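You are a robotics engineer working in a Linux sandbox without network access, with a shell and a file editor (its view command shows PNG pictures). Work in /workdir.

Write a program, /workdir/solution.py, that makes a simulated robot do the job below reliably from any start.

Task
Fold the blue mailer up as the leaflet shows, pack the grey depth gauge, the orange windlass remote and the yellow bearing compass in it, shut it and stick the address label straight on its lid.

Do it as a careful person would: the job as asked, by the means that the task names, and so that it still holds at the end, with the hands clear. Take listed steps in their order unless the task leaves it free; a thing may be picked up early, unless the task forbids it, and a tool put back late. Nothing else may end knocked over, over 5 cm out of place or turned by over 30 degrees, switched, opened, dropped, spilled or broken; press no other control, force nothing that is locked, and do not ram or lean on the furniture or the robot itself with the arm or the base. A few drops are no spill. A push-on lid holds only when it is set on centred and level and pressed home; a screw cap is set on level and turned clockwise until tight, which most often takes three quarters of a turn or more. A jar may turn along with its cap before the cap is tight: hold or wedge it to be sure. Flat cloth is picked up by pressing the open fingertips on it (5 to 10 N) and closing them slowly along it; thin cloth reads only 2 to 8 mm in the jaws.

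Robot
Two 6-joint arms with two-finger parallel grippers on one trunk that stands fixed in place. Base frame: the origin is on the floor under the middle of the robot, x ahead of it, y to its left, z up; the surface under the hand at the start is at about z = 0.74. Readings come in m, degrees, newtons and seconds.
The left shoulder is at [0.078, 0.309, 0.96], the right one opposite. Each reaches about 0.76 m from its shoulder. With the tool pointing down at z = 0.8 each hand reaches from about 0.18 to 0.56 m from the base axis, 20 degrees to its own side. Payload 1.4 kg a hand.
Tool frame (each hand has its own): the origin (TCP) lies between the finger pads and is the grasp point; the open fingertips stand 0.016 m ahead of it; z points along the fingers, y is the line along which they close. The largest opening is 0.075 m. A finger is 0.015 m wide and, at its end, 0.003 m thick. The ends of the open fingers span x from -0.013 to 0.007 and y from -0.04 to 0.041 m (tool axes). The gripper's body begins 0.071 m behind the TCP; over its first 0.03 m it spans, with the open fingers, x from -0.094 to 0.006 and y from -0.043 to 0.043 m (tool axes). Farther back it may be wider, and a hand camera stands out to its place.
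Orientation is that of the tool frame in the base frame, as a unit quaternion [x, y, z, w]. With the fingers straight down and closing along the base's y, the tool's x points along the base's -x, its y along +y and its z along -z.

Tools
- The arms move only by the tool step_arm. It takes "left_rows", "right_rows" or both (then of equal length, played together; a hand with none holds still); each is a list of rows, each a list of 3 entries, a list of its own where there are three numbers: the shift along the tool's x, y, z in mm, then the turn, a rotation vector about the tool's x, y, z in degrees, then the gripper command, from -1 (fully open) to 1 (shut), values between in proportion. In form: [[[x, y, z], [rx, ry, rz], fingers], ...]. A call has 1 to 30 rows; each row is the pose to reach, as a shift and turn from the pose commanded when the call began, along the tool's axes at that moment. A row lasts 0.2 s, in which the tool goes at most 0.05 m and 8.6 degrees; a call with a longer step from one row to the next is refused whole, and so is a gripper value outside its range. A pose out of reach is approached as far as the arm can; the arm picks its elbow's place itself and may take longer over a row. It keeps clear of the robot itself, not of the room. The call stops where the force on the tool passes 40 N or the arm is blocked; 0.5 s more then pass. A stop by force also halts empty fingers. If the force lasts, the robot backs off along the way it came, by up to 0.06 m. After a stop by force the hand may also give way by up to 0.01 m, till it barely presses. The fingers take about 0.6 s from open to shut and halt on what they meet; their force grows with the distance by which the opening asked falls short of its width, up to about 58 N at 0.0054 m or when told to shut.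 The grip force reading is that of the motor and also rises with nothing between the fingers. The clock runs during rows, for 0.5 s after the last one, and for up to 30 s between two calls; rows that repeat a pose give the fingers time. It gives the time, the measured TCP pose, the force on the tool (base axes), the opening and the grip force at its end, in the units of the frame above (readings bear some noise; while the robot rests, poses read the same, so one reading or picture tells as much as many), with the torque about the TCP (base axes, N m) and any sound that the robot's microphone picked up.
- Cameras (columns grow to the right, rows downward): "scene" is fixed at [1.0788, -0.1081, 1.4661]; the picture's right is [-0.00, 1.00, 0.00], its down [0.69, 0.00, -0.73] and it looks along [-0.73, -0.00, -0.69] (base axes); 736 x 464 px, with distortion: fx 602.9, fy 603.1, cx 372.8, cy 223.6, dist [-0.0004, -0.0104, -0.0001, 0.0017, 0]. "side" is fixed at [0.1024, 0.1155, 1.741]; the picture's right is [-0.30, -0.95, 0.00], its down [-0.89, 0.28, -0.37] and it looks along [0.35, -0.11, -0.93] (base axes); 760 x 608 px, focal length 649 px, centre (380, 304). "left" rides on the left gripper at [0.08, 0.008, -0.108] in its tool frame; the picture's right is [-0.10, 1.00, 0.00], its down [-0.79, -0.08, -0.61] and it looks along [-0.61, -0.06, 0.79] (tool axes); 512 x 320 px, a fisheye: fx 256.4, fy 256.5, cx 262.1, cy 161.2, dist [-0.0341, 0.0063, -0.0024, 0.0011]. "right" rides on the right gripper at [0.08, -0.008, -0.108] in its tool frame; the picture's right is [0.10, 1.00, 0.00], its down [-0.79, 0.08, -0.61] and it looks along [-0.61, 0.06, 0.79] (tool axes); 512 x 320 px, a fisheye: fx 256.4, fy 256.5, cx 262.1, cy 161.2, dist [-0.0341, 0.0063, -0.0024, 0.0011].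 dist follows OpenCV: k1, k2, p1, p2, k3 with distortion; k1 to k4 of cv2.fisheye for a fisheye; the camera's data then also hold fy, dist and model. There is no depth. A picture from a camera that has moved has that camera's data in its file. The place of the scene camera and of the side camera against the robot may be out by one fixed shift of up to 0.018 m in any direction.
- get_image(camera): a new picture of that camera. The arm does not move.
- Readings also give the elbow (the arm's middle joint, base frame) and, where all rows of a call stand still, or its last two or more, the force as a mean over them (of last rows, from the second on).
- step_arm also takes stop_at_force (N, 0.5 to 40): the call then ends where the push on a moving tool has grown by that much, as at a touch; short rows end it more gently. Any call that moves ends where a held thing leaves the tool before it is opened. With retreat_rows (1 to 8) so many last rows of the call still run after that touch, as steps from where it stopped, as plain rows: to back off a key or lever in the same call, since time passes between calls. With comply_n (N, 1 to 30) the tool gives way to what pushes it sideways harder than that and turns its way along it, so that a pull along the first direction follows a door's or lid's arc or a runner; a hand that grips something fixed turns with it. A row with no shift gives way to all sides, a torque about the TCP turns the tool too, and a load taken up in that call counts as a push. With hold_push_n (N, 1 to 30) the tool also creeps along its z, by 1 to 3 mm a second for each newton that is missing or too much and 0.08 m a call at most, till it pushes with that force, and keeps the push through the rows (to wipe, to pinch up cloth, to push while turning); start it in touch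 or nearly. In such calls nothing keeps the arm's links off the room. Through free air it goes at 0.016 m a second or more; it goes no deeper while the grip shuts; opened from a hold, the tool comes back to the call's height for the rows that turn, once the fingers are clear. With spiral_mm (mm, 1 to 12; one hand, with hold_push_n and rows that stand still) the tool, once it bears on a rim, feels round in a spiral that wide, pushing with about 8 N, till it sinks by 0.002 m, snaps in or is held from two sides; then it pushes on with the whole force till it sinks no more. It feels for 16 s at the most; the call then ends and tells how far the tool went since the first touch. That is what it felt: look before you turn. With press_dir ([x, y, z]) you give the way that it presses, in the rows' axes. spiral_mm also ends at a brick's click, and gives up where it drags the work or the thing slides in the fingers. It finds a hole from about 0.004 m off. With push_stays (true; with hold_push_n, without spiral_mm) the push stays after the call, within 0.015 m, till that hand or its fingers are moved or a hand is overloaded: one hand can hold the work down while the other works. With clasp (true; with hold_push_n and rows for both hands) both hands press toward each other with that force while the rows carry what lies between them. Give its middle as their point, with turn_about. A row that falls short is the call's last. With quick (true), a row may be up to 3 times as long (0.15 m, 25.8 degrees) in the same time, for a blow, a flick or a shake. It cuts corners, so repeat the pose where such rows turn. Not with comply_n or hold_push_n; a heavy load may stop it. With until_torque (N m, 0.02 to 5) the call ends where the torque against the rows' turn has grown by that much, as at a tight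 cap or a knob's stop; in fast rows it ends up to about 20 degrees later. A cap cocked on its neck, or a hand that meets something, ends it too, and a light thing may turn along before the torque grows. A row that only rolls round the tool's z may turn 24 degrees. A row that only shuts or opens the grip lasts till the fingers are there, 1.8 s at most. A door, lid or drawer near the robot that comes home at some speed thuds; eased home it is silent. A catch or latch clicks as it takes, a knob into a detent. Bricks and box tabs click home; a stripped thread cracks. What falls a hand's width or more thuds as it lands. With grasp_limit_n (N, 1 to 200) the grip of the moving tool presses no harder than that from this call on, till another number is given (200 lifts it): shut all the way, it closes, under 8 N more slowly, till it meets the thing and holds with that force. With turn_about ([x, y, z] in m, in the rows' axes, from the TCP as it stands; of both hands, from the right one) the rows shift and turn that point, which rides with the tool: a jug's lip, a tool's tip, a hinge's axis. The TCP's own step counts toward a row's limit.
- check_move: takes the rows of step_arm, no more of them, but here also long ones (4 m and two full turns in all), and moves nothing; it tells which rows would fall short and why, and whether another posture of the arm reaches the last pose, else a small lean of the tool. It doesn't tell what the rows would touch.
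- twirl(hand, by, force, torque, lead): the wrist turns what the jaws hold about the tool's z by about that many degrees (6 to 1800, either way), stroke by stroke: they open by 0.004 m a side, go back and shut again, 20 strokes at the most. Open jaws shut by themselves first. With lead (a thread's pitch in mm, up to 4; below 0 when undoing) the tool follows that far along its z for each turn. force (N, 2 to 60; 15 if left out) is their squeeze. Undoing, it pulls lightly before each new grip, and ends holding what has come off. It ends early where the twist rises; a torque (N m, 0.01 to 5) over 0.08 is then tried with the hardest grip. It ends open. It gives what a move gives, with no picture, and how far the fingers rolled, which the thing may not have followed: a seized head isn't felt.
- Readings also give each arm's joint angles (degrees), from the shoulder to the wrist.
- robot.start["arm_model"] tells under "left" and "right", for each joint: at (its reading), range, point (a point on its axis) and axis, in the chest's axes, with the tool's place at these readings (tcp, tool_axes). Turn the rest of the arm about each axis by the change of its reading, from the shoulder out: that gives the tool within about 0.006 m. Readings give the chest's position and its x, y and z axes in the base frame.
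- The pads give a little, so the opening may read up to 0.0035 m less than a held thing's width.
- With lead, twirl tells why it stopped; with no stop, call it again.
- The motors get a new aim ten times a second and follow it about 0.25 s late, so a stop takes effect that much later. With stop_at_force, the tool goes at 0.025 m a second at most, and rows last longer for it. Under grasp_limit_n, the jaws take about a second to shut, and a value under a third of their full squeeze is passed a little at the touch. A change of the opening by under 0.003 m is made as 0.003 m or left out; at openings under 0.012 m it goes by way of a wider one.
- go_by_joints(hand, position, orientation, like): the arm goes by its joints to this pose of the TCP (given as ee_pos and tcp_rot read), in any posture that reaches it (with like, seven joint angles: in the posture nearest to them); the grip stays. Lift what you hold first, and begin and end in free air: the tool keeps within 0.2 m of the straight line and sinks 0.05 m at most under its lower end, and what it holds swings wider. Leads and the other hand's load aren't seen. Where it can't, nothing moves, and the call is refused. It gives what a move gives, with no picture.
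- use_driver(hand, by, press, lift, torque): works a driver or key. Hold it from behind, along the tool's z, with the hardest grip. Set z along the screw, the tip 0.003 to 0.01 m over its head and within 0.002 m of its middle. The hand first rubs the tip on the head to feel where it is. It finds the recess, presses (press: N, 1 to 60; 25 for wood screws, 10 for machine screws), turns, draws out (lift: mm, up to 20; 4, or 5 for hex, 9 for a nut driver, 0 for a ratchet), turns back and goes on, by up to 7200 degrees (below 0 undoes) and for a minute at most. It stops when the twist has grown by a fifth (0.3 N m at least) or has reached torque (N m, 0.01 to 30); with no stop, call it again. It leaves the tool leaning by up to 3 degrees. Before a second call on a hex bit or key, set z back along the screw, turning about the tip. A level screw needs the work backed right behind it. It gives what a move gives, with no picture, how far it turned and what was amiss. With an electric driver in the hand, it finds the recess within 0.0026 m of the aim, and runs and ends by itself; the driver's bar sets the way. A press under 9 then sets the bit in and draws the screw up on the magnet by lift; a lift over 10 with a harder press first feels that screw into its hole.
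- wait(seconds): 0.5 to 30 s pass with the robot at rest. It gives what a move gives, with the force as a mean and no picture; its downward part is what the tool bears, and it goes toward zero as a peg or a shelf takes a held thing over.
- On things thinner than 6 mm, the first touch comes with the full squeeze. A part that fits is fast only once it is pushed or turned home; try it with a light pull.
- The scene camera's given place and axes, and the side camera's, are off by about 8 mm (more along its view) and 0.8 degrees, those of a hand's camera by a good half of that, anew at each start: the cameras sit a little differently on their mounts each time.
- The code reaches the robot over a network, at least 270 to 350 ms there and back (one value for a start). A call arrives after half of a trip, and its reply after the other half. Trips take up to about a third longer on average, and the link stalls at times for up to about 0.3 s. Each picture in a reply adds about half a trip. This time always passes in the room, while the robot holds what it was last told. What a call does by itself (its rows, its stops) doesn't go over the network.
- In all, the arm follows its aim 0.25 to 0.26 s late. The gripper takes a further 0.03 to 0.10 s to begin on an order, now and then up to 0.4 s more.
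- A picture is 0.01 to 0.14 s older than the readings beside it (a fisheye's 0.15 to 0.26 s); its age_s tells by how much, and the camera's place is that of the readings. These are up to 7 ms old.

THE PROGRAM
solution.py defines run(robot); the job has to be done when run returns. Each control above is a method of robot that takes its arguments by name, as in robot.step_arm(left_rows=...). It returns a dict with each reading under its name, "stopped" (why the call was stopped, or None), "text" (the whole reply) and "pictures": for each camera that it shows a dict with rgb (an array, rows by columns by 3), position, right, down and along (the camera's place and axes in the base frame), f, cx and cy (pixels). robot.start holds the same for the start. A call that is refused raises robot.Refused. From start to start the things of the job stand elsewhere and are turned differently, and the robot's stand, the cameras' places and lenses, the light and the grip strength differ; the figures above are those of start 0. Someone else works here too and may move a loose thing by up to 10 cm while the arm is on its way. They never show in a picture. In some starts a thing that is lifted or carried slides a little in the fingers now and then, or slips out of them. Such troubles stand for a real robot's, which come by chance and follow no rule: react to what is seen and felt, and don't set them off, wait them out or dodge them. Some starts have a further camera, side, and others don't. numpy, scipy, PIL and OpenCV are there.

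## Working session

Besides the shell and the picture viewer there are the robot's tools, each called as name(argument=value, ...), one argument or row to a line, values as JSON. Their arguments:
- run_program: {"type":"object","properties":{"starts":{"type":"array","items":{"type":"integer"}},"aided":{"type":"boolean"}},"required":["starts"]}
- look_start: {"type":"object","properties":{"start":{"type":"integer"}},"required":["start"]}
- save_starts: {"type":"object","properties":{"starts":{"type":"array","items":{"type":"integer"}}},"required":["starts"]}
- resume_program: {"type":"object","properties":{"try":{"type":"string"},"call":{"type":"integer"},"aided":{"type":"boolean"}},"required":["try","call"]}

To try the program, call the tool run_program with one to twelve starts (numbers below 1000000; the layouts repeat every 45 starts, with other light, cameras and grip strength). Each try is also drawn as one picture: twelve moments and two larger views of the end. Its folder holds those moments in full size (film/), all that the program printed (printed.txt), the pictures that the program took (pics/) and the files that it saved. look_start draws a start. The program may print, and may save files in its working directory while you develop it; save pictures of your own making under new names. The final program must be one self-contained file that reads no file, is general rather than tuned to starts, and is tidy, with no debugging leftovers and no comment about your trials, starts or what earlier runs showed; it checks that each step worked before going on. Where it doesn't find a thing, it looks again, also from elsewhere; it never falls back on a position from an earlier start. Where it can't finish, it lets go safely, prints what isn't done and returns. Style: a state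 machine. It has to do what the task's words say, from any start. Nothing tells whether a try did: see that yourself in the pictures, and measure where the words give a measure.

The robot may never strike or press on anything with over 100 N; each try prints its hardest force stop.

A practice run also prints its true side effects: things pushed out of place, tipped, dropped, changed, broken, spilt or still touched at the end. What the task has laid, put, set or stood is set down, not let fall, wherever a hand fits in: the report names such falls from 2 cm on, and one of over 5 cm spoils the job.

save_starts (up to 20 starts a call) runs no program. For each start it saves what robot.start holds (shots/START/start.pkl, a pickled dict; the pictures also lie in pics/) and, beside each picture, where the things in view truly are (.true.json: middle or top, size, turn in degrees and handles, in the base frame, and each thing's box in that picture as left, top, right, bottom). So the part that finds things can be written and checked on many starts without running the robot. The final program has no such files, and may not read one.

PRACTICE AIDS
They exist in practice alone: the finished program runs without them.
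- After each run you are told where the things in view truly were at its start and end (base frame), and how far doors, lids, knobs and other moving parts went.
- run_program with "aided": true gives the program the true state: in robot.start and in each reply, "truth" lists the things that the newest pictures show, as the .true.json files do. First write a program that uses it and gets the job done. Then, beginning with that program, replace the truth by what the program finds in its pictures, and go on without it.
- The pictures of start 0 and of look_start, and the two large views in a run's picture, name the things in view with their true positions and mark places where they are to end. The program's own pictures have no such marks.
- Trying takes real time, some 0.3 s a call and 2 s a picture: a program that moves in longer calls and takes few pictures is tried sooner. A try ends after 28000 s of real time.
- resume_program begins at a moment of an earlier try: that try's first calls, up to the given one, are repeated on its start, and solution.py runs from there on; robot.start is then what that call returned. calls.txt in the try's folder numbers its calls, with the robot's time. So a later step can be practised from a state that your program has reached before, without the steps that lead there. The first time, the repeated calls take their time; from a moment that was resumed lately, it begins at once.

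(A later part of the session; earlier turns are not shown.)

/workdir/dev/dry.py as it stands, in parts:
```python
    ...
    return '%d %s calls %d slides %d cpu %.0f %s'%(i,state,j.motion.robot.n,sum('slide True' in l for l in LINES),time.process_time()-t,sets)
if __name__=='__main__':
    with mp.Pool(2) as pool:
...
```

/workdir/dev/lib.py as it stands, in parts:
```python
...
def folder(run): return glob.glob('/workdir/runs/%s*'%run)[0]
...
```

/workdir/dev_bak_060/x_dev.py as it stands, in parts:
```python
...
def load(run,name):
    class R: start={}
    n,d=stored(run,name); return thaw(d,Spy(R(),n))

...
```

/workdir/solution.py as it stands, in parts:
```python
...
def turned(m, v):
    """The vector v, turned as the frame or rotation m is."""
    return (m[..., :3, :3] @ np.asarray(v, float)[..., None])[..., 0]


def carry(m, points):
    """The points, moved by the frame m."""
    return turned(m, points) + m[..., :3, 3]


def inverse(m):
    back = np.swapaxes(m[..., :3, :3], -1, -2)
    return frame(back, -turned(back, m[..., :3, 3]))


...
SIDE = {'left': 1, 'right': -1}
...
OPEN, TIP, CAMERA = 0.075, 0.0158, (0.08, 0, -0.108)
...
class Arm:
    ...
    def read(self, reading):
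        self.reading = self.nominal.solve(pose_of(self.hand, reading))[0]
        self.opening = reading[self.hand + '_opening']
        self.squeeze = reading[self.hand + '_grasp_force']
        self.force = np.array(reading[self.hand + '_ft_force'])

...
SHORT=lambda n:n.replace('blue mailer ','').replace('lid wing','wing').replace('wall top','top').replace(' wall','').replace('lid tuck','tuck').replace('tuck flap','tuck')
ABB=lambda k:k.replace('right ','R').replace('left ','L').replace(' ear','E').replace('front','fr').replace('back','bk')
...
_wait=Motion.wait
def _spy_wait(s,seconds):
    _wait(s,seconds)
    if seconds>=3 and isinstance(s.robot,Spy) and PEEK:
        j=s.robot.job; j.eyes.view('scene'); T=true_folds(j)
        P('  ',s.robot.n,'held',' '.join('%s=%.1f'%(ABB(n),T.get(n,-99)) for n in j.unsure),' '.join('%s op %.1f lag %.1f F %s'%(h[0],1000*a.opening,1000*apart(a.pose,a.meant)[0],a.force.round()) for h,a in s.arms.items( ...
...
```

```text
truly, at the start (base frame, m): blue mailer middle [0.356, -0.072, 0.741], turned -73.0 degrees; grey depth gauge middle [0.613, 0.251, 0.758], turned -104.0 degrees; blue mailer inside top [0.36, -0.071, 0.743], turned -73.0 degrees; orange windlass remote middle [0.524, 0.268, 0.758], turned -97.0 degrees; yellow bearing compass middle [0.441, 0.284, 0.758], turned -101.0 degrees; address label middle [0.557, -0.347, 0.815], turned -103.0 degrees; blue mailer front wall middle [0.265, -0.099, 0.741], turned to 0.0 degrees (shut 90.0, open 0.0); blue mailer right front ear middle [0.303, -0.221, 0.741], turned to -0.0 degrees (shut 90.0, open 0.0); blue mailer left front ear middle [0.23, 0.024, 0.741], turned to -0.0 degrees (shut 90.0, open 0.0); blue mailer right outer wall middle [0.395, -0.203, 0.741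], turned to 0.0 degrees (shut 90.0, open 0.0); blue mailer left outer wall middle [0.317, 0.06, 0.741], turned to 0.0 degrees (shut 90.0, open 0.0); blue mailer back wall middle [0.447, -0.045, 0.741], turned to -0.0 degrees (shut 90.0, open 0.0); blue mailer right wall top middle [0.406, -0.238, 0.741], turned to 0.0 degrees (shut 90.0, open 0.0); blue mailer left wall top middle [0.307, 0.095, 0.741], turned to 0.0 degrees (shut 90.0, open 0.0); blue mailer right back ear middle [0.482, -0.167, 0.741], turned to 0.0 degrees (shut 90.0, open 0.0); blue mailer right inner wall middle [0.416, -0.273, 0.741], turned to 0.0 degrees (shut 90.0, open 0.0)
truly, at the end (base frame, m): blue mailer middle [0.357, -0.073, 0.742], turned -73.0 degrees; grey depth gauge middle [0.613, 0.251, 0.758], turned -104.0 degrees; blue mailer inside top [0.361, -0.072, 0.743], turned -73.0 degrees; orange windlass remote middle [0.524, 0.268, 0.758], turned -97.0 degrees; yellow bearing compass middle [0.441, 0.284, 0.758], turned -101.0 degrees; address label middle [0.557, -0.347, 0.815], turned -103.0 degrees; instrument board middle [0.529, 0.267, 0.744], turned -101.0 degrees; blue mailer left inner wall middle [0.296, 0.127, 0.75], turned to 13.9 degrees (shut 90.0, open 0.0); blue mailer left lid wing middle [0.48, 0.087, 0.817], turned to 0.1 degrees (shut 90.0, open 0.0); blue mailer left wall top middle [0.307, 0.093, 0.742], turned to -0.1 degrees (shut 90.0, open 0.0); blue mailer left back ear middle [0.396, 0.044, 0.783], turned to 88.6 degrees (shut 90.0, open 0.0); blue mailer left outer wall middle [0.317, 0.058, 0.742], turned to 0.2 degrees (shut 90.0, open 0.0); teal crew t-shirt middle [0.622, 0.506, 0.774], its own corners (two of the hem, then the upper outer ends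) [[0.588, 0.395, 0.751], [0.679, 0.501, 0.746], [0.665, 0.514, 0.758], [0.548, 0.467, 0.745]], the middle of its top edge [0.651, 0.569, 0.749], 19% lying open; white washing basket middle [0.63, 0.498, 0.77], turned 0.0 degrees; blue mailer left front ear middle [0.232, 0.022, 0.752], turned to 0.3 degrees (shut 90.0, open 0.0)
truly, parts that move: blue mailer front wall turns from 90 (shut) to 0 (open) degrees: 0 at the start, 0 to 39.9 on the way, 19.1 at the end; blue mailer right front ear turns from 90 (shut) to 0 (open) degrees: -0 at the start, -0 to -0 on the way, -0 at the end; blue mailer left front ear turns from 90 (shut) to 0 (open) degrees: -0 at the start, -0 to 0.3 on the way, 0.3 at the end; blue mailer right outer wall turns from 90 (shut) to 0 (open) degrees: 0 at the start, 0 to 0.2 on the way, 0.1 at the end; blue mailer left outer wall turns from 90 (shut) to 0 (open) degrees: 0 at the start, -0.1 to 0.4 on the way, 0.2 at the end; blue mailer back wall turns from 90 (shut) to 0 (open) degrees: -0 at the start, -0.3 to 77.5 on the way, 36.5 at the end; blue mailer right wall top turns from 90 (shut) to 0 (open) degrees: 0 at the start, -0.5 to 1.3 on the way, -0.5 at the end; blue mailer left wall top turns from 90 (shut) to 0 (open) degrees: 0 at the start, -0.1 to 6.4 on the way, -0.1 at the end
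END fold the front 341 t652 cpu58 fr=19 bk=36 Rinner=17 Linner=14
325 fold the front: stopped in row 3 (right hand): the force on the tool passed its limit 
337 fold the front: the arm fell short of a pose
339 fold the front: a move was refused: it found no way there; nothing moved
340 fold the front: a move was refused: it found no way there; nothing moved
341 fold the front: a move was refused: it found no way there; nothing moved

start 8: the program ran to its end; ended at 1291 s after 638 calls; force stops 0; side effects: none; picture: runs/063_start8/film.png
truly, at the start (base frame, m): blue mailer middle [0.281, 0.006, 0.741], turned -76.0 degrees; grey depth gauge middle [0.536, 0.314, 0.758], turned -99.0 degrees; blue mailer inside top [0.285, 0.007, 0.743], turned -76.0 degrees; orange windlass remote middle [0.446, 0.323, 0.758], turned -92.0 degrees; yellow bearing compass middle [0.362, 0.332, 0.758], turned -96.0 degrees; address label middle [0.465, -0.26, 0.815], turned -107.0 degrees; blue mailer front wall middle [0.189, -0.017, 0.741], turned to 0.0 degrees (shut 90.0, open 0.0); blue mailer back wall middle [0.373, 0.03, 0.741], turned to -0.0 degrees (shut 90.0, open 0.0); blue mailer right outer wall middle [0.314, -0.126, 0.741], turned to 0.0 degrees (shut 90.0, open 0.0); blue mailer right front ear middle [0.221, -0.14, 0.741], turned to -0.0 degrees (shut 90.0, open 0.0); blue mailer left outer wall middle [0.247, 0.139, 0.741], turned to 0.0 degrees (shut 90.0, open 0.0); blue mailer right back ear middle [0.403, -0.094, 0.741], turned to 0.0 degrees (shut 90.0, open 0.0); blue mailer right wall top middle [0.323, -0.162, 0.741], turned to 0.0 degrees (shut 90.0, open 0.0); blue mailer left front ear middle [0.159, 0.107, 0.741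], turned to -0.0 degrees (shut 90.0, open 0.0); blue mailer left back ear middle [0.34, 0.153, 0.741], turned to 0.0 degrees (shut 90.0, open 0.0); blue mailer left wall top middle [0.238, 0.175, 0.741], turned to 0.0 degrees (shut 90.0, open 0.0)
truly, at the end (base frame, m): blue mailer middle [0.417, -0.012, 0.741], turned -100.0 degrees; grey depth gauge middle [0.536, 0.314, 0.758], turned -99.0 degrees; blue mailer inside top [0.421, -0.013, 0.743], turned -100.0 degrees; orange windlass remote middle [0.446, 0.323, 0.758], turned -92.0 degrees; yellow bearing compass middle [0.362, 0.332, 0.758], turned -96.0 degrees; address label middle [0.465, -0.26, 0.815], turned -107.0 degrees; blue mailer right wall top middle [0.399, -0.111, 0.809], turned to 81.3 degrees (shut 90.0, open 0.0); blue mailer left front ear middle [0.401, 0.097, 0.775], turned to 80.6 degrees (shut 90.0, open 0.0); blue mailer left back ear middle [0.468, 0.083, 0.773], turned to 84.1 degrees (shut 90.0, open 0.0); blue mailer right inner wall middle [0.4, -0.107, 0.777], turned to 98.0 degrees (shut 90.0, open 0.0); blue mailer right outer wall middle [0.399, -0.114, 0.775], turned to 89.6 degrees (shut 90.0, open 0.0); blue mailer right front ear middle [0.365, -0.104, 0.775], turned to 89.5 degrees (shut 90.0, open 0.0); blue mailer left inner wall middle [0.446, 0.149, 0.786], turned to 92.6 degrees (shut 90.0, open 0.0); blue mailer right lid wing middle [0.457, -0.138, 0.869], turned to -1.4 degrees (shut 90.0, open 0.0); blue mailer right back ear middle [0.432, -0.116, 0.773], turned to 89.6 degrees (shut 90.0, open 0.0); blue mailer left outer wall middle [0.441, 0.122, 0.747], turned to 9.9 degrees (shut 90.0, open 0.0)
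truly, parts that move: blue mailer front wall turns from 90 (shut) to 0 (open) degrees: 0 at the start, 0 to 146.9 on the way, 87.8 at the end; blue mailer back wall turns from 90 (shut) to 0 (open) degrees: -0 at the start, -0.2 to 92 on the way, 92 at the end; blue mailer right outer wall turns from 90 (shut) to 0 (open) degrees: 0 at the start, 0 to 90.5 on the way, 89.6 at the end; blue mailer right front ear turns from 90 (shut) to 0 (open) degrees: -0 at the start, -13.4 to 146.9 on the way, 89.5 at the end; blue mailer left outer wall turns from 90 (shut) to 0 (open) degrees: 0 at the start, -0.1 to 39.5 on the way, 9.9 at the end; blue mailer right back ear turns from 90 (shut) to 0 (open) degrees: 0 at the start, 0 to 147.2 on the way, 89.6 at the end; blue mailer right wall top turns from 90 (shut) to 0 (open) degrees: 0 at the start, -0.6 to 81.4 on the way, 81.3 at the end; blue mailer left front ear turns from 90 (shut) to 0 (open) degrees: -0 at the start, -27.9 to 146.8 on the way, 80.6 at the end
END lock the second wall 638 t1289 cpu254 fr=88 bk=92 Louter=10 Rtop=81 LfrE=81 LbkE=84 Ltop=10 Linner=93 Rinner=98
505 lock the first wall: the tabs of the left wall did not click
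521 lock the first wall: the mailer is not where it was
535 lock the first wall: the mailer is not where it was
553 lock the first wall: the mailer is not where it was
638 lock the second wall: there is no room for the hands

start 9: the program ran to its end; ended at 1245 s after 629 calls; force stops 0; side effects: ml box front is still touched; ml box left front ear is still touched; ml box left back ear is still touched; ml box left inner is still touched; picture: runs/063_start9/film.png
truly, at the start (base frame, m): blue mailer middle [0.319, -0.141, 0.741], turned -96.0 degrees; grey depth gauge middle [0.559, 0.212, 0.758], turned -98.0 degrees; blue mailer inside top [0.323, -0.141, 0.743], turned -96.0 degrees; orange windlass remote middle [0.469, 0.219, 0.758], turned -91.0 degrees; yellow bearing compass middle [0.384, 0.226, 0.758], turned -95.0 degrees; address label middle [0.51, -0.378, 0.815], turned -88.0 degrees; blue mailer back wall middle [0.414, -0.15, 0.741], turned to -0.0 degrees (shut 90.0, open 0.0); blue mailer right outer wall middle [0.306, -0.277, 0.741], turned to 0.0 degrees (shut 90.0, open 0.0); blue mailer right back ear middle [0.4, -0.277, 0.741], turned to 0.0 degrees (shut 90.0, open 0.0); blue mailer front wall middle [0.225, -0.131, 0.741], turned to 0.0 degrees (shut 90.0, open 0.0); blue mailer right wall top middle [0.302, -0.314, 0.741], turned to 0.0 degrees (shut 90.0, open 0.0); blue mailer right front ear middle [0.213, -0.258, 0.741], turned to -0.0 degrees (shut 90.0, open 0.0); blue mailer lid middle [0.507, -0.159, 0.741], turned to -0.0 degrees (shut 90.0, open 0.0); blue mailer right lid wing middle [0.496, -0.276, 0.741], turned to 0.0 degrees (shut 90.0, open 0.0); blue mailer right inner wall middle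 [0.298, -0.35, 0.741], turned to 0.0 degrees (shut 90.0, open 0.0); blue mailer left back ear middle [0.425, -0.023, 0.741], turned to 0.0 degrees (shut 90.0, open 0.0)
truly, at the end (base frame, m): blue mailer middle [0.334, -0.092, 0.753], turned -83.0 degrees; grey depth gauge middle [0.559, 0.212, 0.758], turned -98.0 degrees; blue mailer inside top [0.338, -0.092, 0.755], turned -83.0 degrees; orange windlass remote middle [0.469, 0.219, 0.758], turned -91.0 degrees; yellow bearing compass middle [0.384, 0.226, 0.758], turned -95.0 degrees; address label middle [0.51, -0.378, 0.815], turned -88.0 degrees; blue mailer left back ear middle [0.374, 0.011, 0.805], turned to 94.7 degrees (shut 90.0, open 0.0); blue mailer right outer wall middle [0.351, -0.228, 0.753], turned to 1.2 degrees (shut 90.0, open 0.0); blue mailer right wall top middle [0.355, -0.265, 0.754], turned to 0.4 degrees (shut 90.0, open 0.0); blue mailer right front ear middle [0.297, -0.199, 0.783], turned to 86.9 degrees (shut 90.0, open 0.0); blue mailer right inner wall middle [0.357, -0.299, 0.766], turned to 18.7 degrees (shut 90.0, open 0.0); blue mailer left lid wing middle [0.444, 0.04, 0.874], turned to -1.4 degrees (shut 90.0, open 0.0); blue mailer left inner wall middle [0.307, 0.036, 0.81], turned to 89.7 degrees (shut 90.0, open 0.0); blue mailer right back ear middle [0.398, -0.186, 0.806], turned to 86.6 degrees (shut 90.0, open 0.0); blue mailer left outer wall middle [0.314, 0.037, 0.772], turned to 35.5 degrees (shut 90.0, open 0.0); blue mailer left wall top middle [0.307, 0.065, 0.794], turned to 31.2 degrees (shut 90.0, open 0.0)
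truly, parts that move: blue mailer back wall turns from 90 (shut) to 0 (open) degrees: -0 at the start, -0 to 92.2 on the way, 37.7 at the end; blue mailer right outer wall turns from 90 (shut) to 0 (open) degrees: 0 at the start, -0.2 to 1.4 on the way, 1.2 at the end; blue mailer right back ear turns from 90 (shut) to 0 (open) degrees: 0 at the start, 0 to 148.3 on the way, 86.6 at the end; blue mailer front wall turns from 90 (shut) to 0 (open) degrees: 0 at the start, 0 to 147.5 on the way, 74.3 at the end; blue mailer right wall top turns from 90 (shut) to 0 (open) degrees: 0 at the start, -0.6 to 2 on the way, 0.4 at the end; blue mailer right front ear turns from 90 (shut) to 0 (open) degrees: -0 at the start, -29.9 to 146.9 on the way, 86.9 at the end; blue mailer lid turns from 90 (shut) to 0 (open) degrees: -0 at the start, -1.6 to -0 on the way, -1.4 at the end; blue mailer right lid wing turns from 90 (shut) to 0 (open) degrees: 0 at the start, 0 to 0 on the way, 0 at the end
END lock the first wall 629 t1244 cpu195 bk=38 RbkE=87 fr=74 RfrE=87 Rinner=19 LbkE=95 Ltop=31 Louter=36 LfrE=87
38 find the things: the grey depth gauge is not to be seen
350 fold the front: the arm fell short of a pose
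544 lock the first wall: stopped in row 3 (left hand): the arm was blocked; the commanded pose 
597 lock the first wall: the mailer is not where it was
629 lock the first wall: the mailer is not where it was

start 10: the program ran to its end; ended at 1051 s after 547 calls; force stops 1, the hardest at 40 N; side effects: ml box right inner is still touched; picture: runs/063_start10/film.png
truly, at the start (base frame, m): blue mailer middle [0.343, -0.1, 0.741], turned -72.0 degrees; grey depth gauge middle [0.614, 0.238, 0.758], turned -93.0 degrees; blue mailer inside top [0.347, -0.098, 0.743], turned -72.0 degrees; orange windlass remote middle [0.524, 0.238, 0.758], turned -86.0 degrees; yellow bearing compass middle [0.439, 0.238, 0.758], turned -90.0 degrees; address label middle [0.502, -0.347, 0.815], turned -108.0 degrees; blue mailer right front ear middle [0.294, -0.25, 0.741], turned to -0.0 degrees (shut 90.0, open 0.0); blue mailer right inner wall middle [0.409, -0.299, 0.741], turned to 0.0 degrees (shut 90.0, open 0.0); blue mailer right wall top middle [0.398, -0.265, 0.741], turned to 0.0 degrees (shut 90.0, open 0.0); label feeder middle [0.539, -0.358, 0.777], turned -108.0 degrees; blue mailer right outer wall middle [0.386, -0.23, 0.741], turned to 0.0 degrees (shut 90.0, open 0.0); teal crew t-shirt middle [0.622, 0.456, 0.774], its own corners (two of the hem, then the upper outer ends) [[0.588, 0.345, 0.751], [0.679, 0.451, 0.746], [0.665, 0.464, 0.758], [0.548, 0.417, 0.745]], the middle of its top edge [0.651, 0.519, 0.749], 19% lying open; instrument board middle [0.529, 0.238, 0.744], turned -90.0 degrees; blue mailer front wall middle [0.253, -0.129, 0.741], turned to 0.0 degrees (shut 90.0, open 0.0); blue mailer right back ear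 middle [0.472, -0.191, 0.741], turned to 0.0 degrees (shut 90.0, open 0.0); white washing basket middle [0.63, 0.448, 0.77], turned 0.0 degrees
truly, at the end (base frame, m): blue mailer middle [0.293, 0.324, 0.77], turned -148.0 degrees; grey depth gauge middle [0.614, 0.238, 0.758], turned -93.0 degrees; blue mailer inside top [0.295, 0.32, 0.77], turned -148.0 degrees; orange windlass remote middle [0.524, 0.238, 0.758], turned -86.0 degrees; yellow bearing compass middle [0.439, 0.238, 0.758], turned -90.0 degrees; address label middle [0.502, -0.347, 0.815], turned -108.0 degrees; blue mailer front wall middle [0.267, 0.361, 0.824], turned to 88.4 degrees (shut 90.0, open 0.0); blue mailer left inner wall middle [0.406, 0.363, 0.843], turned to 80.0 degrees (shut 90.0, open 0.0); blue mailer left front ear middle [0.366, 0.394, 0.817], turned to 87.3 degrees (shut 90.0, open 0.0); blue mailer left wall top middle [0.426, 0.384, 0.827], turned to 20.3 degrees (shut 90.0, open 0.0); blue mailer left outer wall middle [0.402, 0.382, 0.799], turned to 50.6 degrees (shut 90.0, open 0.0); blue mailer right front ear middle [0.195, 0.286, 0.81], turned to 86.8 degrees (shut 90.0, open 0.0); blue mailer left back ear middle [0.42, 0.313, 0.788], turned to 85.6 degrees (shut 90.0, open 0.0); blue mailer back wall middle [0.34, 0.249, 0.759], turned to 43.2 degrees (shut 90.0, open 0.0); blue mailer right back ear middle [0.242, 0.2, 0.779], turned to 71.1 degrees (shut 90.0, open 0.0); blue mailer right outer wall middle [0.177, 0.251, 0.764], turned to -1.1 degrees (shut 90.0, open 0.0)
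truly, parts that move: blue mailer right front ear turns from 90 (shut) to 0 (open) degrees: -0 at the start, -27.9 to 146.7 on the way, 86.8 at the end; blue mailer right inner wall turns from 90 (shut) to 0 (open) degrees: 0 at the start, 0 to 35.4 on the way, 16.3 at the end; blue mailer right wall top turns from 90 (shut) to 0 (open) degrees: 0 at the start, -0.5 to 0.4 on the way, 0.4 at the end; blue mailer right outer wall turns from 90 (shut) to 0 (open) degrees: 0 at the start, -1.1 to 2 on the way, -1.1 at the end; blue mailer front wall turns from 90 (shut) to 0 (open) degrees: 0 at the start, 0 to 147 on the way, 88.4 at the end; blue mailer right back ear turns from 90 (shut) to 0 (open) degrees: 0 at the start, 0 to 147.4 on the way, 71.1 at the end; blue mailer left back ear turns from 90 (shut) to 0 (open) degrees: 0 at the start, 0 to 148.5 on the way, 85.6 at the end; blue mailer left outer wall turns from 90 (shut) to 0 (open) degrees: 0 at the start, -0.1 to 90.5 on the way, 50.6 at the end
END lock the first wall 547 t1050 cpu123 RfrE=87 Rinner=16 fr=88 RbkE=71 LbkE=86 Louter=51 Ltop=20 Linner=80 bk=43 LfrE=87
318 fold the front: the arm fell short of a pose
348 fold the front: stopped in row 3 (right hand): the force on the tool passed its limit 
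531 lock the first wall: stopped in row 2 (left hand): the arm was blocked; the commanded pose 
540 lock the first wall: the mailer is not where it was
547 lock the first wall: the mailer is not where it was

start 11: the program ran to its end; ended at 125 s after 76 calls; force stops 0; side effects: none; picture: runs/063_start11/film.png
truly, at the start (base frame, m): blue mailer middle [0.35, -0.015, 0.741], turned -101.0 degrees; grey depth gauge middle [0.694, 0.277, 0.758], turned -89.0 degrees; blue mailer inside top [0.354, -0.016, 0.743], turned -101.0 degrees; orange windlass remote middle [0.605, 0.27, 0.758], turned -82.0 degrees; yellow bearing compass middle [0.52, 0.264, 0.758], turned -86.0 degrees; address label middle [0.476, -0.333, 0.815], turned -68.0 degrees; label feeder middle [0.511, -0.318, 0.777], turned -68.0 degrees; teal crew t-shirt middle [0.572, 0.506, 0.774], its own corners (two of the hem, then the upper outer ends) [[0.538, 0.395, 0.751], [0.629, 0.501, 0.746], [0.615, 0.514, 0.758], [0.498, 0.467, 0.745]], the middle of its top edge [0.601, 0.569, 0.749], 19% lying open; blue mailer right inner wall middle [0.309, -0.221, 0.741], turned to 0.0 degrees (shut 90.0, open 0.0); white washing basket middle [0.58, 0.498, 0.77], turned 0.0 degrees; blue mailer right wall top middle [0.316, -0.186, 0.741], turned to 0.0 degrees (shut 90.0, open 0.0); blue mailer right back ear middle [0.417, -0.158, 0.741], turned to 0.0 degrees (shut 90.0, open 0.0); blue mailer right outer wall middle [0.324, -0.15, 0.741], turned to 0.0 degrees (shut 90.0, open 0.0); blue mailer right lid wing middle [0.513, -0.166, 0.741], turned to 0.0 degrees (shut 90.0, open 0.0); blue mailer left inner wall middle [0.39, 0.191, 0.741], turned to 0.0 degrees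 (shut 90.0, open 0.0); blue mailer right front ear middle [0.233, -0.122, 0.741], turned to -0.0 degrees (shut 90.0, open 0.0)
truly, at the end (base frame, m): blue mailer middle [0.35, -0.015, 0.741], turned -101.0 degrees; grey depth gauge middle [0.694, 0.277, 0.758], turned -89.0 degrees; blue mailer inside top [0.354, -0.016, 0.743], turned -101.0 degrees; orange windlass remote middle [0.605, 0.27, 0.758], turned -82.0 degrees; yellow bearing compass middle [0.52, 0.264, 0.758], turned -86.0 degrees; address label middle [0.476, -0.333, 0.815], turned -68.0 degrees; blue mailer right inner wall middle [0.309, -0.221, 0.741], turned to 0.0 degrees (shut 90.0, open 0.0); blue mailer left inner wall middle [0.39, 0.191, 0.741], turned to 0.0 degrees (shut 90.0, open 0.0); blue mailer right wall top middle [0.316, -0.186, 0.741], turned to 0.0 degrees (shut 90.0, open 0.0); blue mailer left wall top middle [0.383, 0.155, 0.741], turned to 0.0 degrees (shut 90.0, open 0.0); blue mailer right outer wall middle [0.324, -0.15, 0.741], turned to 0.0 degrees (shut 90.0, open 0.0); blue mailer left back ear middle [0.466, 0.092, 0.741], turned to 0.0 degrees (shut 90.0, open 0.0); blue mailer right back ear middle [0.417, -0.158, 0.741], turned to 0.0 degrees (shut 90.0, open 0.0); blue mailer left outer wall middle [0.376, 0.119, 0.741], turned to 0.0 degrees (shut 90.0, open 0.0); instrument board middle [0.61, 0.27, 0.744], turned -86.0 degrees; label feeder middle [0.511, -0.318, 0.777], turned -68.0 degrees
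truly, parts that move: blue mailer right inner wall turns from 90 (shut) to 0 (open) degrees: 0 at the start, 0 to 0 on the way, 0 at the end; blue mailer right wall top turns from 90 (shut) to 0 (open) degrees: 0 at the start, 0 to 0 on the way, 0 at the end; blue mailer right back ear turns from 90 (shut) to 0 (open) degrees: 0 at the start, 0 to 0 on the way, 0 at the end; blue mailer right outer wall turns from 90 (shut) to 0 (open) degrees: 0 at the start, 0 to 0 on the way, 0 at the end; blue mailer right lid wing turns from 90 (shut) to 0 (open) degrees: 0 at the start, 0 to 0 on the way, 0 at the end; blue mailer left inner wall turns from 90 (shut) to 0 (open) degrees: 0 at the start, 0 to 0 on the way, 0 at the end; blue mailer right front ear turns from 90 (shut) to 0 (open) degrees: -0 at the start, -0 to -0 on the way, -0 at the end; blue mailer left outer wall turns from 90 (shut) to 0 (open) degrees: 0 at the start, 0 to 0 on the way, 0 at the end
END find the things 76 t123 cpu12 
37 find the things: the grey depth gauge is not to be seen
50 find the things: the grey depth gauge is not to be seen
63 find the things: the grey depth gauge is not to be seen
76 find the things: the grey depth gauge is not to be seen

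start 12: the program ran to its end; ended at 1156 s after 577 calls; force stops 0; side effects: ml box right inner is still touched; picture: runs/063_start12/film.png
truly, at the start (base frame, m): blue mailer middle [0.344, -0.18, 0.741], turned -89.0 degrees; grey depth gauge middle [0.633, 0.177, 0.758], turned -94.0 degrees; blue mailer inside top [0.348, -0.18, 0.743], turned -89.0 degrees; orange windlass remote middle [0.543, 0.179, 0.758], turned -87.0 degrees; yellow bearing compass middle [0.458, 0.181, 0.758], turned -91.0 degrees; address label middle [0.524, -0.445, 0.815], turned -105.0 degrees; blue mailer front wall middle [0.249, -0.181, 0.741], turned to 0.0 degrees (shut 90.0, open 0.0); blue mailer left front ear middle [0.249, -0.054, 0.741], turned to -0.0 degrees (shut 90.0, open 0.0); blue mailer left outer wall middle [0.342, -0.043, 0.741], turned to 0.0 degrees (shut 90.0, open 0.0); blue mailer back wall middle [0.439, -0.179, 0.741], turned to -0.0 degrees (shut 90.0, open 0.0); blue mailer left wall top middle [0.342, -0.006, 0.741], turned to 0.0 degrees (shut 90.0, open 0.0); blue mailer left back ear middle [0.436, -0.052, 0.741], turned to 0.0 degrees (shut 90.0, open 0.0); blue mailer right front ear middle [0.252, -0.309, 0.741], turned to -0.0 degrees (shut 90.0, open 0.0); blue mailer right outer wall middle [0.346, -0.317, 0.741], turned to 0.0 degrees (shut 90.0, open 0.0); blue mailer left inner wall middle [0.342, 0.03, 0.741], turned to 0.0 degrees (shut 90.0, open 0.0); blue mailer right back ear middle [0.439, -0.307, 0.741], turned to 0.0 degrees (shut 90.0, open 0.0)
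truly, at the end (base frame, m): blue mailer middle [0.389, 0.106, 0.807], turned 153.0 degrees; grey depth gauge middle [0.633, 0.177, 0.758], turned -94.0 degrees; blue mailer inside top [0.387, 0.102, 0.806], turned 153.0 degrees; orange windlass remote middle [0.543, 0.179, 0.758], turned -87.0 degrees; yellow bearing compass middle [0.458, 0.181, 0.758], turned -91.0 degrees; address label middle [0.524, -0.445, 0.815], turned -105.0 degrees; blue mailer lid middle [0.305, -0.045, 0.78], turned to -1.7 degrees (shut 90.0, open 0.0); blue mailer tuck flap middle [0.266, -0.126, 0.788], turned to -0.0 degrees (shut 90.0, open 0.0); blue mailer left inner wall middle [0.483, 0.002, 0.831], turned to 74.4 degrees (shut 90.0, open 0.0); blue mailer left lid wing middle [0.405, -0.097, 0.75], turned to 1.1 degrees (shut 90.0, open 0.0); blue mailer back wall middle [0.345, 0.039, 0.772], turned to 47.6 degrees (shut 90.0, open 0.0); blue mailer left back ear middle [0.442, -0.005, 0.771], turned to 82.1 degrees (shut 90.0, open 0.0); blue mailer right lid wing middle [0.204, 0.006, 0.812], turned to 1.4 degrees (shut 90.0, open 0.0); blue mailer right back ear middle [0.266, 0.084, 0.825], turned to 87.8 degrees (shut 90.0, open 0.0); blue mailer left wall top middle [0.509, 0.004, 0.809], turned to 22.8 degrees (shut 90.0, open 0.0); blue mailer front wall middle [0.418, 0.123, 0.873], turned to 81.9 degrees (shut 90.0, open 0.0)
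truly, parts that move: blue mailer front wall turns from 90 (shut) to 0 (open) degrees: 0 at the start, 0 to 144.5 on the way, 81.9 at the end; blue mailer left front ear turns from 90 (shut) to 0 (open) degrees: -0 at the start, -22.4 to 146.4 on the way, 87 at the end; blue mailer left outer wall turns from 90 (shut) to 0 (open) degrees: 0 at the start, -0.1 to 90.5 on the way, 51 at the end; blue mailer back wall turns from 90 (shut) to 0 (open) degrees: -0 at the start, -0 to 92.1 on the way, 47.6 at the end; blue mailer left wall top turns from 90 (shut) to 0 (open) degrees: 0 at the start, -1 to 56.3 on the way, 22.8 at the end; blue mailer left back ear turns from 90 (shut) to 0 (open) degrees: 0 at the start, 0 to 147.8 on the way, 82.1 at the end; blue mailer right front ear turns from 90 (shut) to 0 (open) degrees: -0 at the start, -22.4 to 145.9 on the way, 86.6 at the end; blue mailer right outer wall turns from 90 (shut) to 0 (open) degrees: 0 at the start, 0 to 5.2 on the way, 5.2 at the end
END lock the first wall 577 t1155 cpu123 fr=82 LfrE=87 Louter=51 bk=48 Ltop=23 LbkE=82 RfrE=87 Linner=74 RbkE=88 lid=-2 Rinner=19
556 lock the first wall: stopped in row 2 (left hand): the arm was blocked; the commanded pose 
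565 lock the first wall: the mailer is not where it was
569 lock the first wall: the mailer is not where it was
573 lock the first wall: the mailer is not where it was
577 lock the first wall: the mailer is not where it was

start 13: the program ran to its end; ended at 872 s after 444 calls; force stops 0; side effects: none; picture: runs/063_start13/film.png
truly, at the start (base frame, m): blue mailer middle [0.437, -0.214, 0.741], turned -68.0 degrees; grey depth gauge middle [0.661, 0.117, 0.758], turned -94.0 degrees; blue mailer inside top [0.44, -0.212, 0.743], turned -68.0 degrees; orange windlass remote middle [0.571, 0.118, 0.758], turned -87.0 degrees; yellow bearing compass middle [0.486, 0.12, 0.758], turned -91.0 degrees; address label middle [0.611, -0.441, 0.815], turned -124.0 degrees; blue mailer left front ear middle [0.302, -0.131, 0.741], turned to -0.0 degrees (shut 90.0, open 0.0); blue mailer front wall middle [0.349, -0.25, 0.741], turned to 0.0 degrees (shut 90.0, open 0.0); blue mailer left outer wall middle [0.385, -0.087, 0.741], turned to 0.0 degrees (shut 90.0, open 0.0); blue mailer left wall top middle [0.371, -0.053, 0.741], turned to 0.0 degrees (shut 90.0, open 0.0); blue mailer left inner wall middle [0.357, -0.019, 0.741], turned to 0.0 degrees (shut 90.0, open 0.0); blue mailer left back ear middle [0.475, -0.06, 0.741], turned to 0.0 degrees (shut 90.0, open 0.0); blue mailer right front ear middle [0.398, -0.367, 0.741], turned to -0.0 degrees (shut 90.0, open 0.0); blue mailer back wall middle [0.525, -0.178, 0.741], turned to -0.0 degrees (shut 90.0, open 0.0); blue mailer right outer wall middle [0.488, -0.341, 0.741], turned to 0.0 degrees (shut 90.0, open 0.0); blue mailer right wall top middle [0.502, -0.375, 0.741],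 turned to 0.0 degrees (shut 90.0, open 0.0)
truly, at the end (base frame, m): blue mailer middle [0.368, -0.142, 0.778], turned -120.0 degrees; grey depth gauge middle [0.661, 0.117, 0.758], turned -94.0 degrees; blue mailer inside top [0.372, -0.144, 0.777], turned -120.0 degrees; orange windlass remote middle [0.571, 0.118, 0.758], turned -87.0 degrees; yellow bearing compass middle [0.486, 0.12, 0.758], turned -91.0 degrees; address label middle [0.611, -0.441, 0.815], turned -124.0 degrees; blue mailer left front ear middle [0.4, -0.013, 0.844], turned to -11.7 degrees (shut 90.0, open 0.0); blue mailer front wall middle [0.341, -0.126, 0.842], turned to 87.0 degrees (shut 90.0, open 0.0); blue mailer left outer wall middle [0.437, -0.023, 0.778], turned to 0.7 degrees (shut 90.0, open 0.0); blue mailer left back ear middle [0.49, -0.095, 0.77], turned to 87.7 degrees (shut 90.0, open 0.0); blue mailer left wall top middle [0.456, 0.008, 0.779], turned to 0.1 degrees (shut 90.0, open 0.0); blue mailer right front ear middle [0.309, -0.225, 0.826], turned to 87.2 degrees (shut 90.0, open 0.0); blue mailer left inner wall middle [0.479, 0.035, 0.787], turned to 17.4 degrees (shut 90.0, open 0.0); blue mailer right inner wall middle [0.268, -0.325, 0.786], turned to 16.1 degrees (shut 90.0, open 0.0); blue mailer back wall middle [0.44, -0.184, 0.742], turned to 36.1 degrees (shut 90.0, open 0.0); blue mailer right wall top middle [0.281, -0.292, 0.779], turned to -0.6 degrees (shut 90.0, open 0.0)
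truly, parts that move: blue mailer left front ear turns from 90 (shut) to 0 (open) degrees: -0 at the start, -25.3 to 0.1 on the way, -11.7 at the end; blue mailer front wall turns from 90 (shut) to 0 (open) degrees: 0 at the start, 0 to 145.5 on the way, 87 at the end; blue mailer left outer wall turns from 90 (shut) to 0 (open) degrees: 0 at the start, -0.1 to 0.7 on the way, 0.7 at the end; blue mailer left wall top turns from 90 (shut) to 0 (open) degrees: 0 at the start, -0.1 to 5.2 on the way, 0.1 at the end; blue mailer left inner wall turns from 90 (shut) to 0 (open) degrees: 0 at the start, 0 to 37.4 on the way, 17.4 at the end; blue mailer left back ear turns from 90 (shut) to 0 (open) degrees: 0 at the start, 0 to 147.1 on the way, 87.7 at the end; blue mailer right front ear turns from 90 (shut) to 0 (open) degrees: -0 at the start, -11.7 to 147.2 on the way, 87.2 at the end; blue mailer back wall turns from 90 (shut) to 0 (open) degrees: -0 at the start, -0 to 78 on the way, 36.1 at the end
END fold the ears 444 t871 cpu97 LfrE=-12 fr=87 Linner=17 LbkE=88 RfrE=87 bk=36 Rinner=16
214 lift the back: stopped in row 4 (left hand): the arm was blocked (hand on something o
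432 fold the ears: the mailer is not where it was
436 fold the ears: the mailer is not where it was
440 fold the ears: the mailer is not where it was
444 fold the ears: the mailer is not where it was
```

```bash
cd /workdir/dev && cat > cl.py <<'E'
# cl.py RUN from to [names] : per-call log with truth
from lib import *
import sys
def calls(run): return pickle.load(open(folder(run)+'/calls.pkl','rb'))
SRC=open('/workdir/solution.py').read().split('\n')
def show(run,a,b,names=None,hands=None):
    for c in calls(run):
        if not a<=c['n']<=b: continue
        fn=[f for f in c['stack'] if f not in('play','move','order','_spy_wait')][:1]
        s='%d %s%s'%(c['n'],fn[0][:8],c['line'][-1:] or '')
        for h,r in c['arms'].items():
            if c['rows'][h] or (hands and h in hands):
                B=inverse(c['place']); d=turned(B,carry(r['pose'],(0,0,TIP))-carry(r['meant'],(0,0,TIP)))*1000
                s+=' %s%d lag%s op%.0f F%s'%(h[0],c['rows'][h],d.round().astype(int).tolist(),1000*r['opening'],turned(B,r['force']).round().astype(int).tolist())
        if c.get('truth'):
            T={SHORT(t['name']):t['now'] for t in c['truth'] if 'now' in t}
            s+=' | '+' '.join('%s=%.0f'%(ABB(n),T[n]) for n in names or T if n in T)
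            m=[t for t in c['truth'] if t['name']=='blue mailer']
            if m: s+=' @%.0f,%.0f,%.0f y%.0f'%(*(1000*np.array(m[0]['centre'])),m[0]['yaw'])
        if c['stopped']: s+=' !!'+c['stopped'][10:60]
        print(s.replace(', ',','))
if __name__=='__main__':
    N=sys.argv[4] if len(sys.argv)>4 else None
    if N in SIDE: N=[N+' outer',N+' top',N+' inner','front','back',N+' front ear',N+' back ear']
    elif N: N=N.split(',')
    show(sys.argv[1],int(sys.argv[2]),int(sys.argv[3]),N)
E
for s in 6 9 10 12 1; do echo == $s; grep -n '!!' ../runs/063_start$s/trace.txt | cut -c1-260; done; python3 cl.py 063_start12 505 557 left
```

```text
== 6
30:  !! 95 stopped in row 3 (right hand): the force on the tool passed its limit at 40 N (the readings are from after the stop); the commanded pose is now the measured one ["right joints allow a turn about the tool's z of: [130.0, -110.0]", 'stops so far: 1, t
118:  !! 409 None ["right hand out of reach, approached as far as the arm can: row 1 (row 1: the arm would meet the robot's body; short by 0.003 m and 1.0 degrees)", "right joints allow a turn about the tool's z of: [30.0, 0.0]", 'stops so far: 1, the hardest 
125:  !! 430 None ["right hand out of reach, approached as far as the arm can: row 6 (row 6: the arm would meet the robot's body; short by 0.008 m and 1.0 degrees)", "right joints allow a turn about the tool's z of: [30.0, 0.0]", 'stops so far: 1, the hardest 
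127:  !! 432 None ["right hand out of reach, approached as far as the arm can: row 2 (row 2: the arm would meet the robot's body; short by 0.003 m and 0.0 degrees)", "right joints allow a turn about the tool's z of: [30.0, 0.0]", 'stops so far: 1, the hardest 
202:  !! 715 stopped in row 2 (left hand): the arm was blocked; the commanded pose is now the measured one ["left joints allow a turn about the tool's z of: [50.0, -120.0]", 'stops so far: 2, the hardest at 40 N']
== 9
91:  !! 350 None ['left hand out of reach, approached as far as the arm can: row 11 (row 11: the arm would meet the other arm; short by 0.01 m and 1.0 degrees)', "left joints allow a turn about the tool's z of: [0.0, -140.0]"]
136:  !! 533 stopped in row 3 (left hand): the held thing left the tool; the commanded pose is now the measured one ["left joints allow a turn about the tool's z of: [130.0, -100.0]"]
137:  !! 543 stopped in row 3 (left hand): the arm was blocked; the commanded pose is now the measured one ["left joints allow a turn about the tool's z of: [50.0, -110.0]", 'stops so far: 1']
== 10
80:  !! 318 None ["right hand out of reach, approached as far as the arm can: row 10 (row 10: the arm would meet the robot's body; short by 0.004 m and 1.0 degrees)", "right joints allow a turn about the tool's z of: [30.0, -20.0]"]
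88:  !! 347 stopped in row 3 (right hand): the force on the tool passed its limit at 40 N (the readings are from after the stop); the commanded pose is now the measured one ["right joints allow a turn about the tool's z of: [30.0, -10.0]", 'stops so far: 1, th
135:  !! 530 stopped in row 2 (left hand): the arm was blocked; the commanded pose is now the measured one ["left joints allow a turn about the tool's z of: [40.0, -110.0]", 'stops so far: 2, the hardest at 40 N']
== 12
134:  !! 545 stopped in row 6 (left hand): the held thing left the tool; the commanded pose is now the measured one ["left joints allow a turn about the tool's z of: [130.0, -110.0]"]
135:  !! 555 stopped in row 2 (left hand): the arm was blocked; the commanded pose is now the measured one ["left joints allow a turn about the tool's z of: [70.0, -110.0]", 'stops so far: 1']
== 1
85:  !! 342 None ["right hand out of reach, approached as far as the arm can: row 22 (row 22: the arm would meet the robot's body; short by 0.02 m and 2.0 degrees)", "right joints allow a turn about the tool's z of: [10.0, 0.0]"]
123:  !! 462 stopped in row 3 (left hand): the held thing left the tool; the commanded pose is now the measured one ["left joints allow a turn about the tool's z of: [130.0, -100.0]"]
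124:  !! 470 stopped in row 2 (left hand): the force on the tool passed its limit at 46 N (the readings are from after the stop); the commanded pose is now the measured one ["left joints allow a turn about the tool's z of: [90.0, -110.0]", 'stops so far: 1, th
505 travel r17 lag[-2,0,-3] op22 F[2,1,-1]
506 settle r1 lag[1,2,3] op22 F[1,0,0]
507 settle r1 lag[-1,0,-2] op22 F[-1,-1,0]
508 settle r1 lag[0,-1,0] op22 F[0,-1,1]
511 arrive r1 lag[0,-2,0] op22 F[0,-1,-1]
512 settle r1 lag[0,1,-1] op22 F[1,0,0]
513 settle r1 lag[0,0,2] op22 F[-1,-1,-1]
514 settle r1 lag[1,1,0] op22 F[1,0,0]
515 grasp r3 lag[0,0,-1] op22 F[0,0,0]
516 grasp r2 lag[-1,0,-3] op2 F[0,0,0]
517 grasp r2 lag[-1,0,-3] op2 F[0,0,0]
518 lock_fir r9 lag[1,1,0] op2 F[0,1,4]
519 lock_fir r2 lag[0,2,-1] op2 F[3,1,7]
520 let_go l5 lag[0,1,2] op54 F[-3,-1,0]
523 travel l19 lag[2,-1,0] op0 F[-1,1,0]
524 settle l1 lag[-3,1,-2] op0 F[0,0,1]
525 settle l1 lag[0,0,1] op0 F[0,-1,0]
528 arrive l1 lag[2,1,3] op0 F[1,1,-1]
529 settle l1 lag[0,0,-2] op0 F[1,0,0]
530 settle l1 lag[0,1,0] op0 F[-3,-1,0]
531 roll_in[2334] l3 lag[1,2,3] op0 F[0,1,1] | Louter=-0 Ltop=0 Linner=11 bk=92 @370,-141,742 y-124
533 roll_in[2336] l24 lag[5,2,4] op0 F[3,2,0] | Louter=59 Ltop=11 Linner=34 LfrE=86 @369,-142,741 y-124
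535 roll_in[2336] l12 lag[2,-2,4] op75 F[1,0,0] | Louter=71 Ltop=6 Linner=24 LfrE=87 @369,-142,742 y-124
537 roll_in[2336] l12 lag[2,8,3] op75 F[0,2,2] | Louter=86 Ltop=13 Linner=42 LfrE=89 LbkE=90 @369,-142,741 y-124
539 wait[2337]
541 roll_in[2340] l9 lag[3,8,6] op46 F[-1,2,3] | Louter=87 Ltop=13 Linner=77 LfrE=89 LbkE=90 @369,-142,741 y-124
543 roll_in[2340] l9 lag[8,0,14] op18 F[-3,0,4] | Louter=90 Ltop=11 Linner=140 LfrE=90 LbkE=90 @369,-143,741 y-125
545 roll_in[2342] l10 lag[5,-9,32] op13 F[-1,1,0] | Louter=90 Ltop=30 Linner=134 LfrE=90 LbkE=90 @383,-153,742 y-133 !! row 6 (left hand): the held thing left the tool; 
547 roll_in[2342] l7 lag[15,-6,29] op18 F[-6,1,8] r7 lag[1,-7,-1] op2 F[3,-3,9] | Louter=90 Ltop=31 Linner=132 LfrE=90 LbkE=90 @388,-153,741 y-136
549 roll_in[2344] l3 lag[16,-5,34] op18 F[-9,1,16] | Louter=90 Ltop=36 Linner=130 LfrE=90 LbkE=90 @388,-153,741 y-136
551 roll_in[2344] l2 lag[15,-6,35] op18 F[-10,2,23] | Louter=90 Ltop=41 Linner=128 LfrE=90 LbkE=90 @388,-153,741 y-136
553 roll_in[2344] l2 lag[13,-5,25] op18 F[-10,2,29] | Louter=90 Ltop=49 Linner=126 LfrE=90 LbkE=90 @388,-153,741 y-136
555 roll_in[2347] l2 lag[19,0,16] op22 F[-1,1,1] | Louter=90 Ltop=56 Linner=121 LfrE=90 LbkE=90 @389,-155,743 y-135 !! row 2 (left hand): the arm was blocked; the comma
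557 withdraw l6 lag[-7,-6,-10] op21 F[2,0,-2]
```

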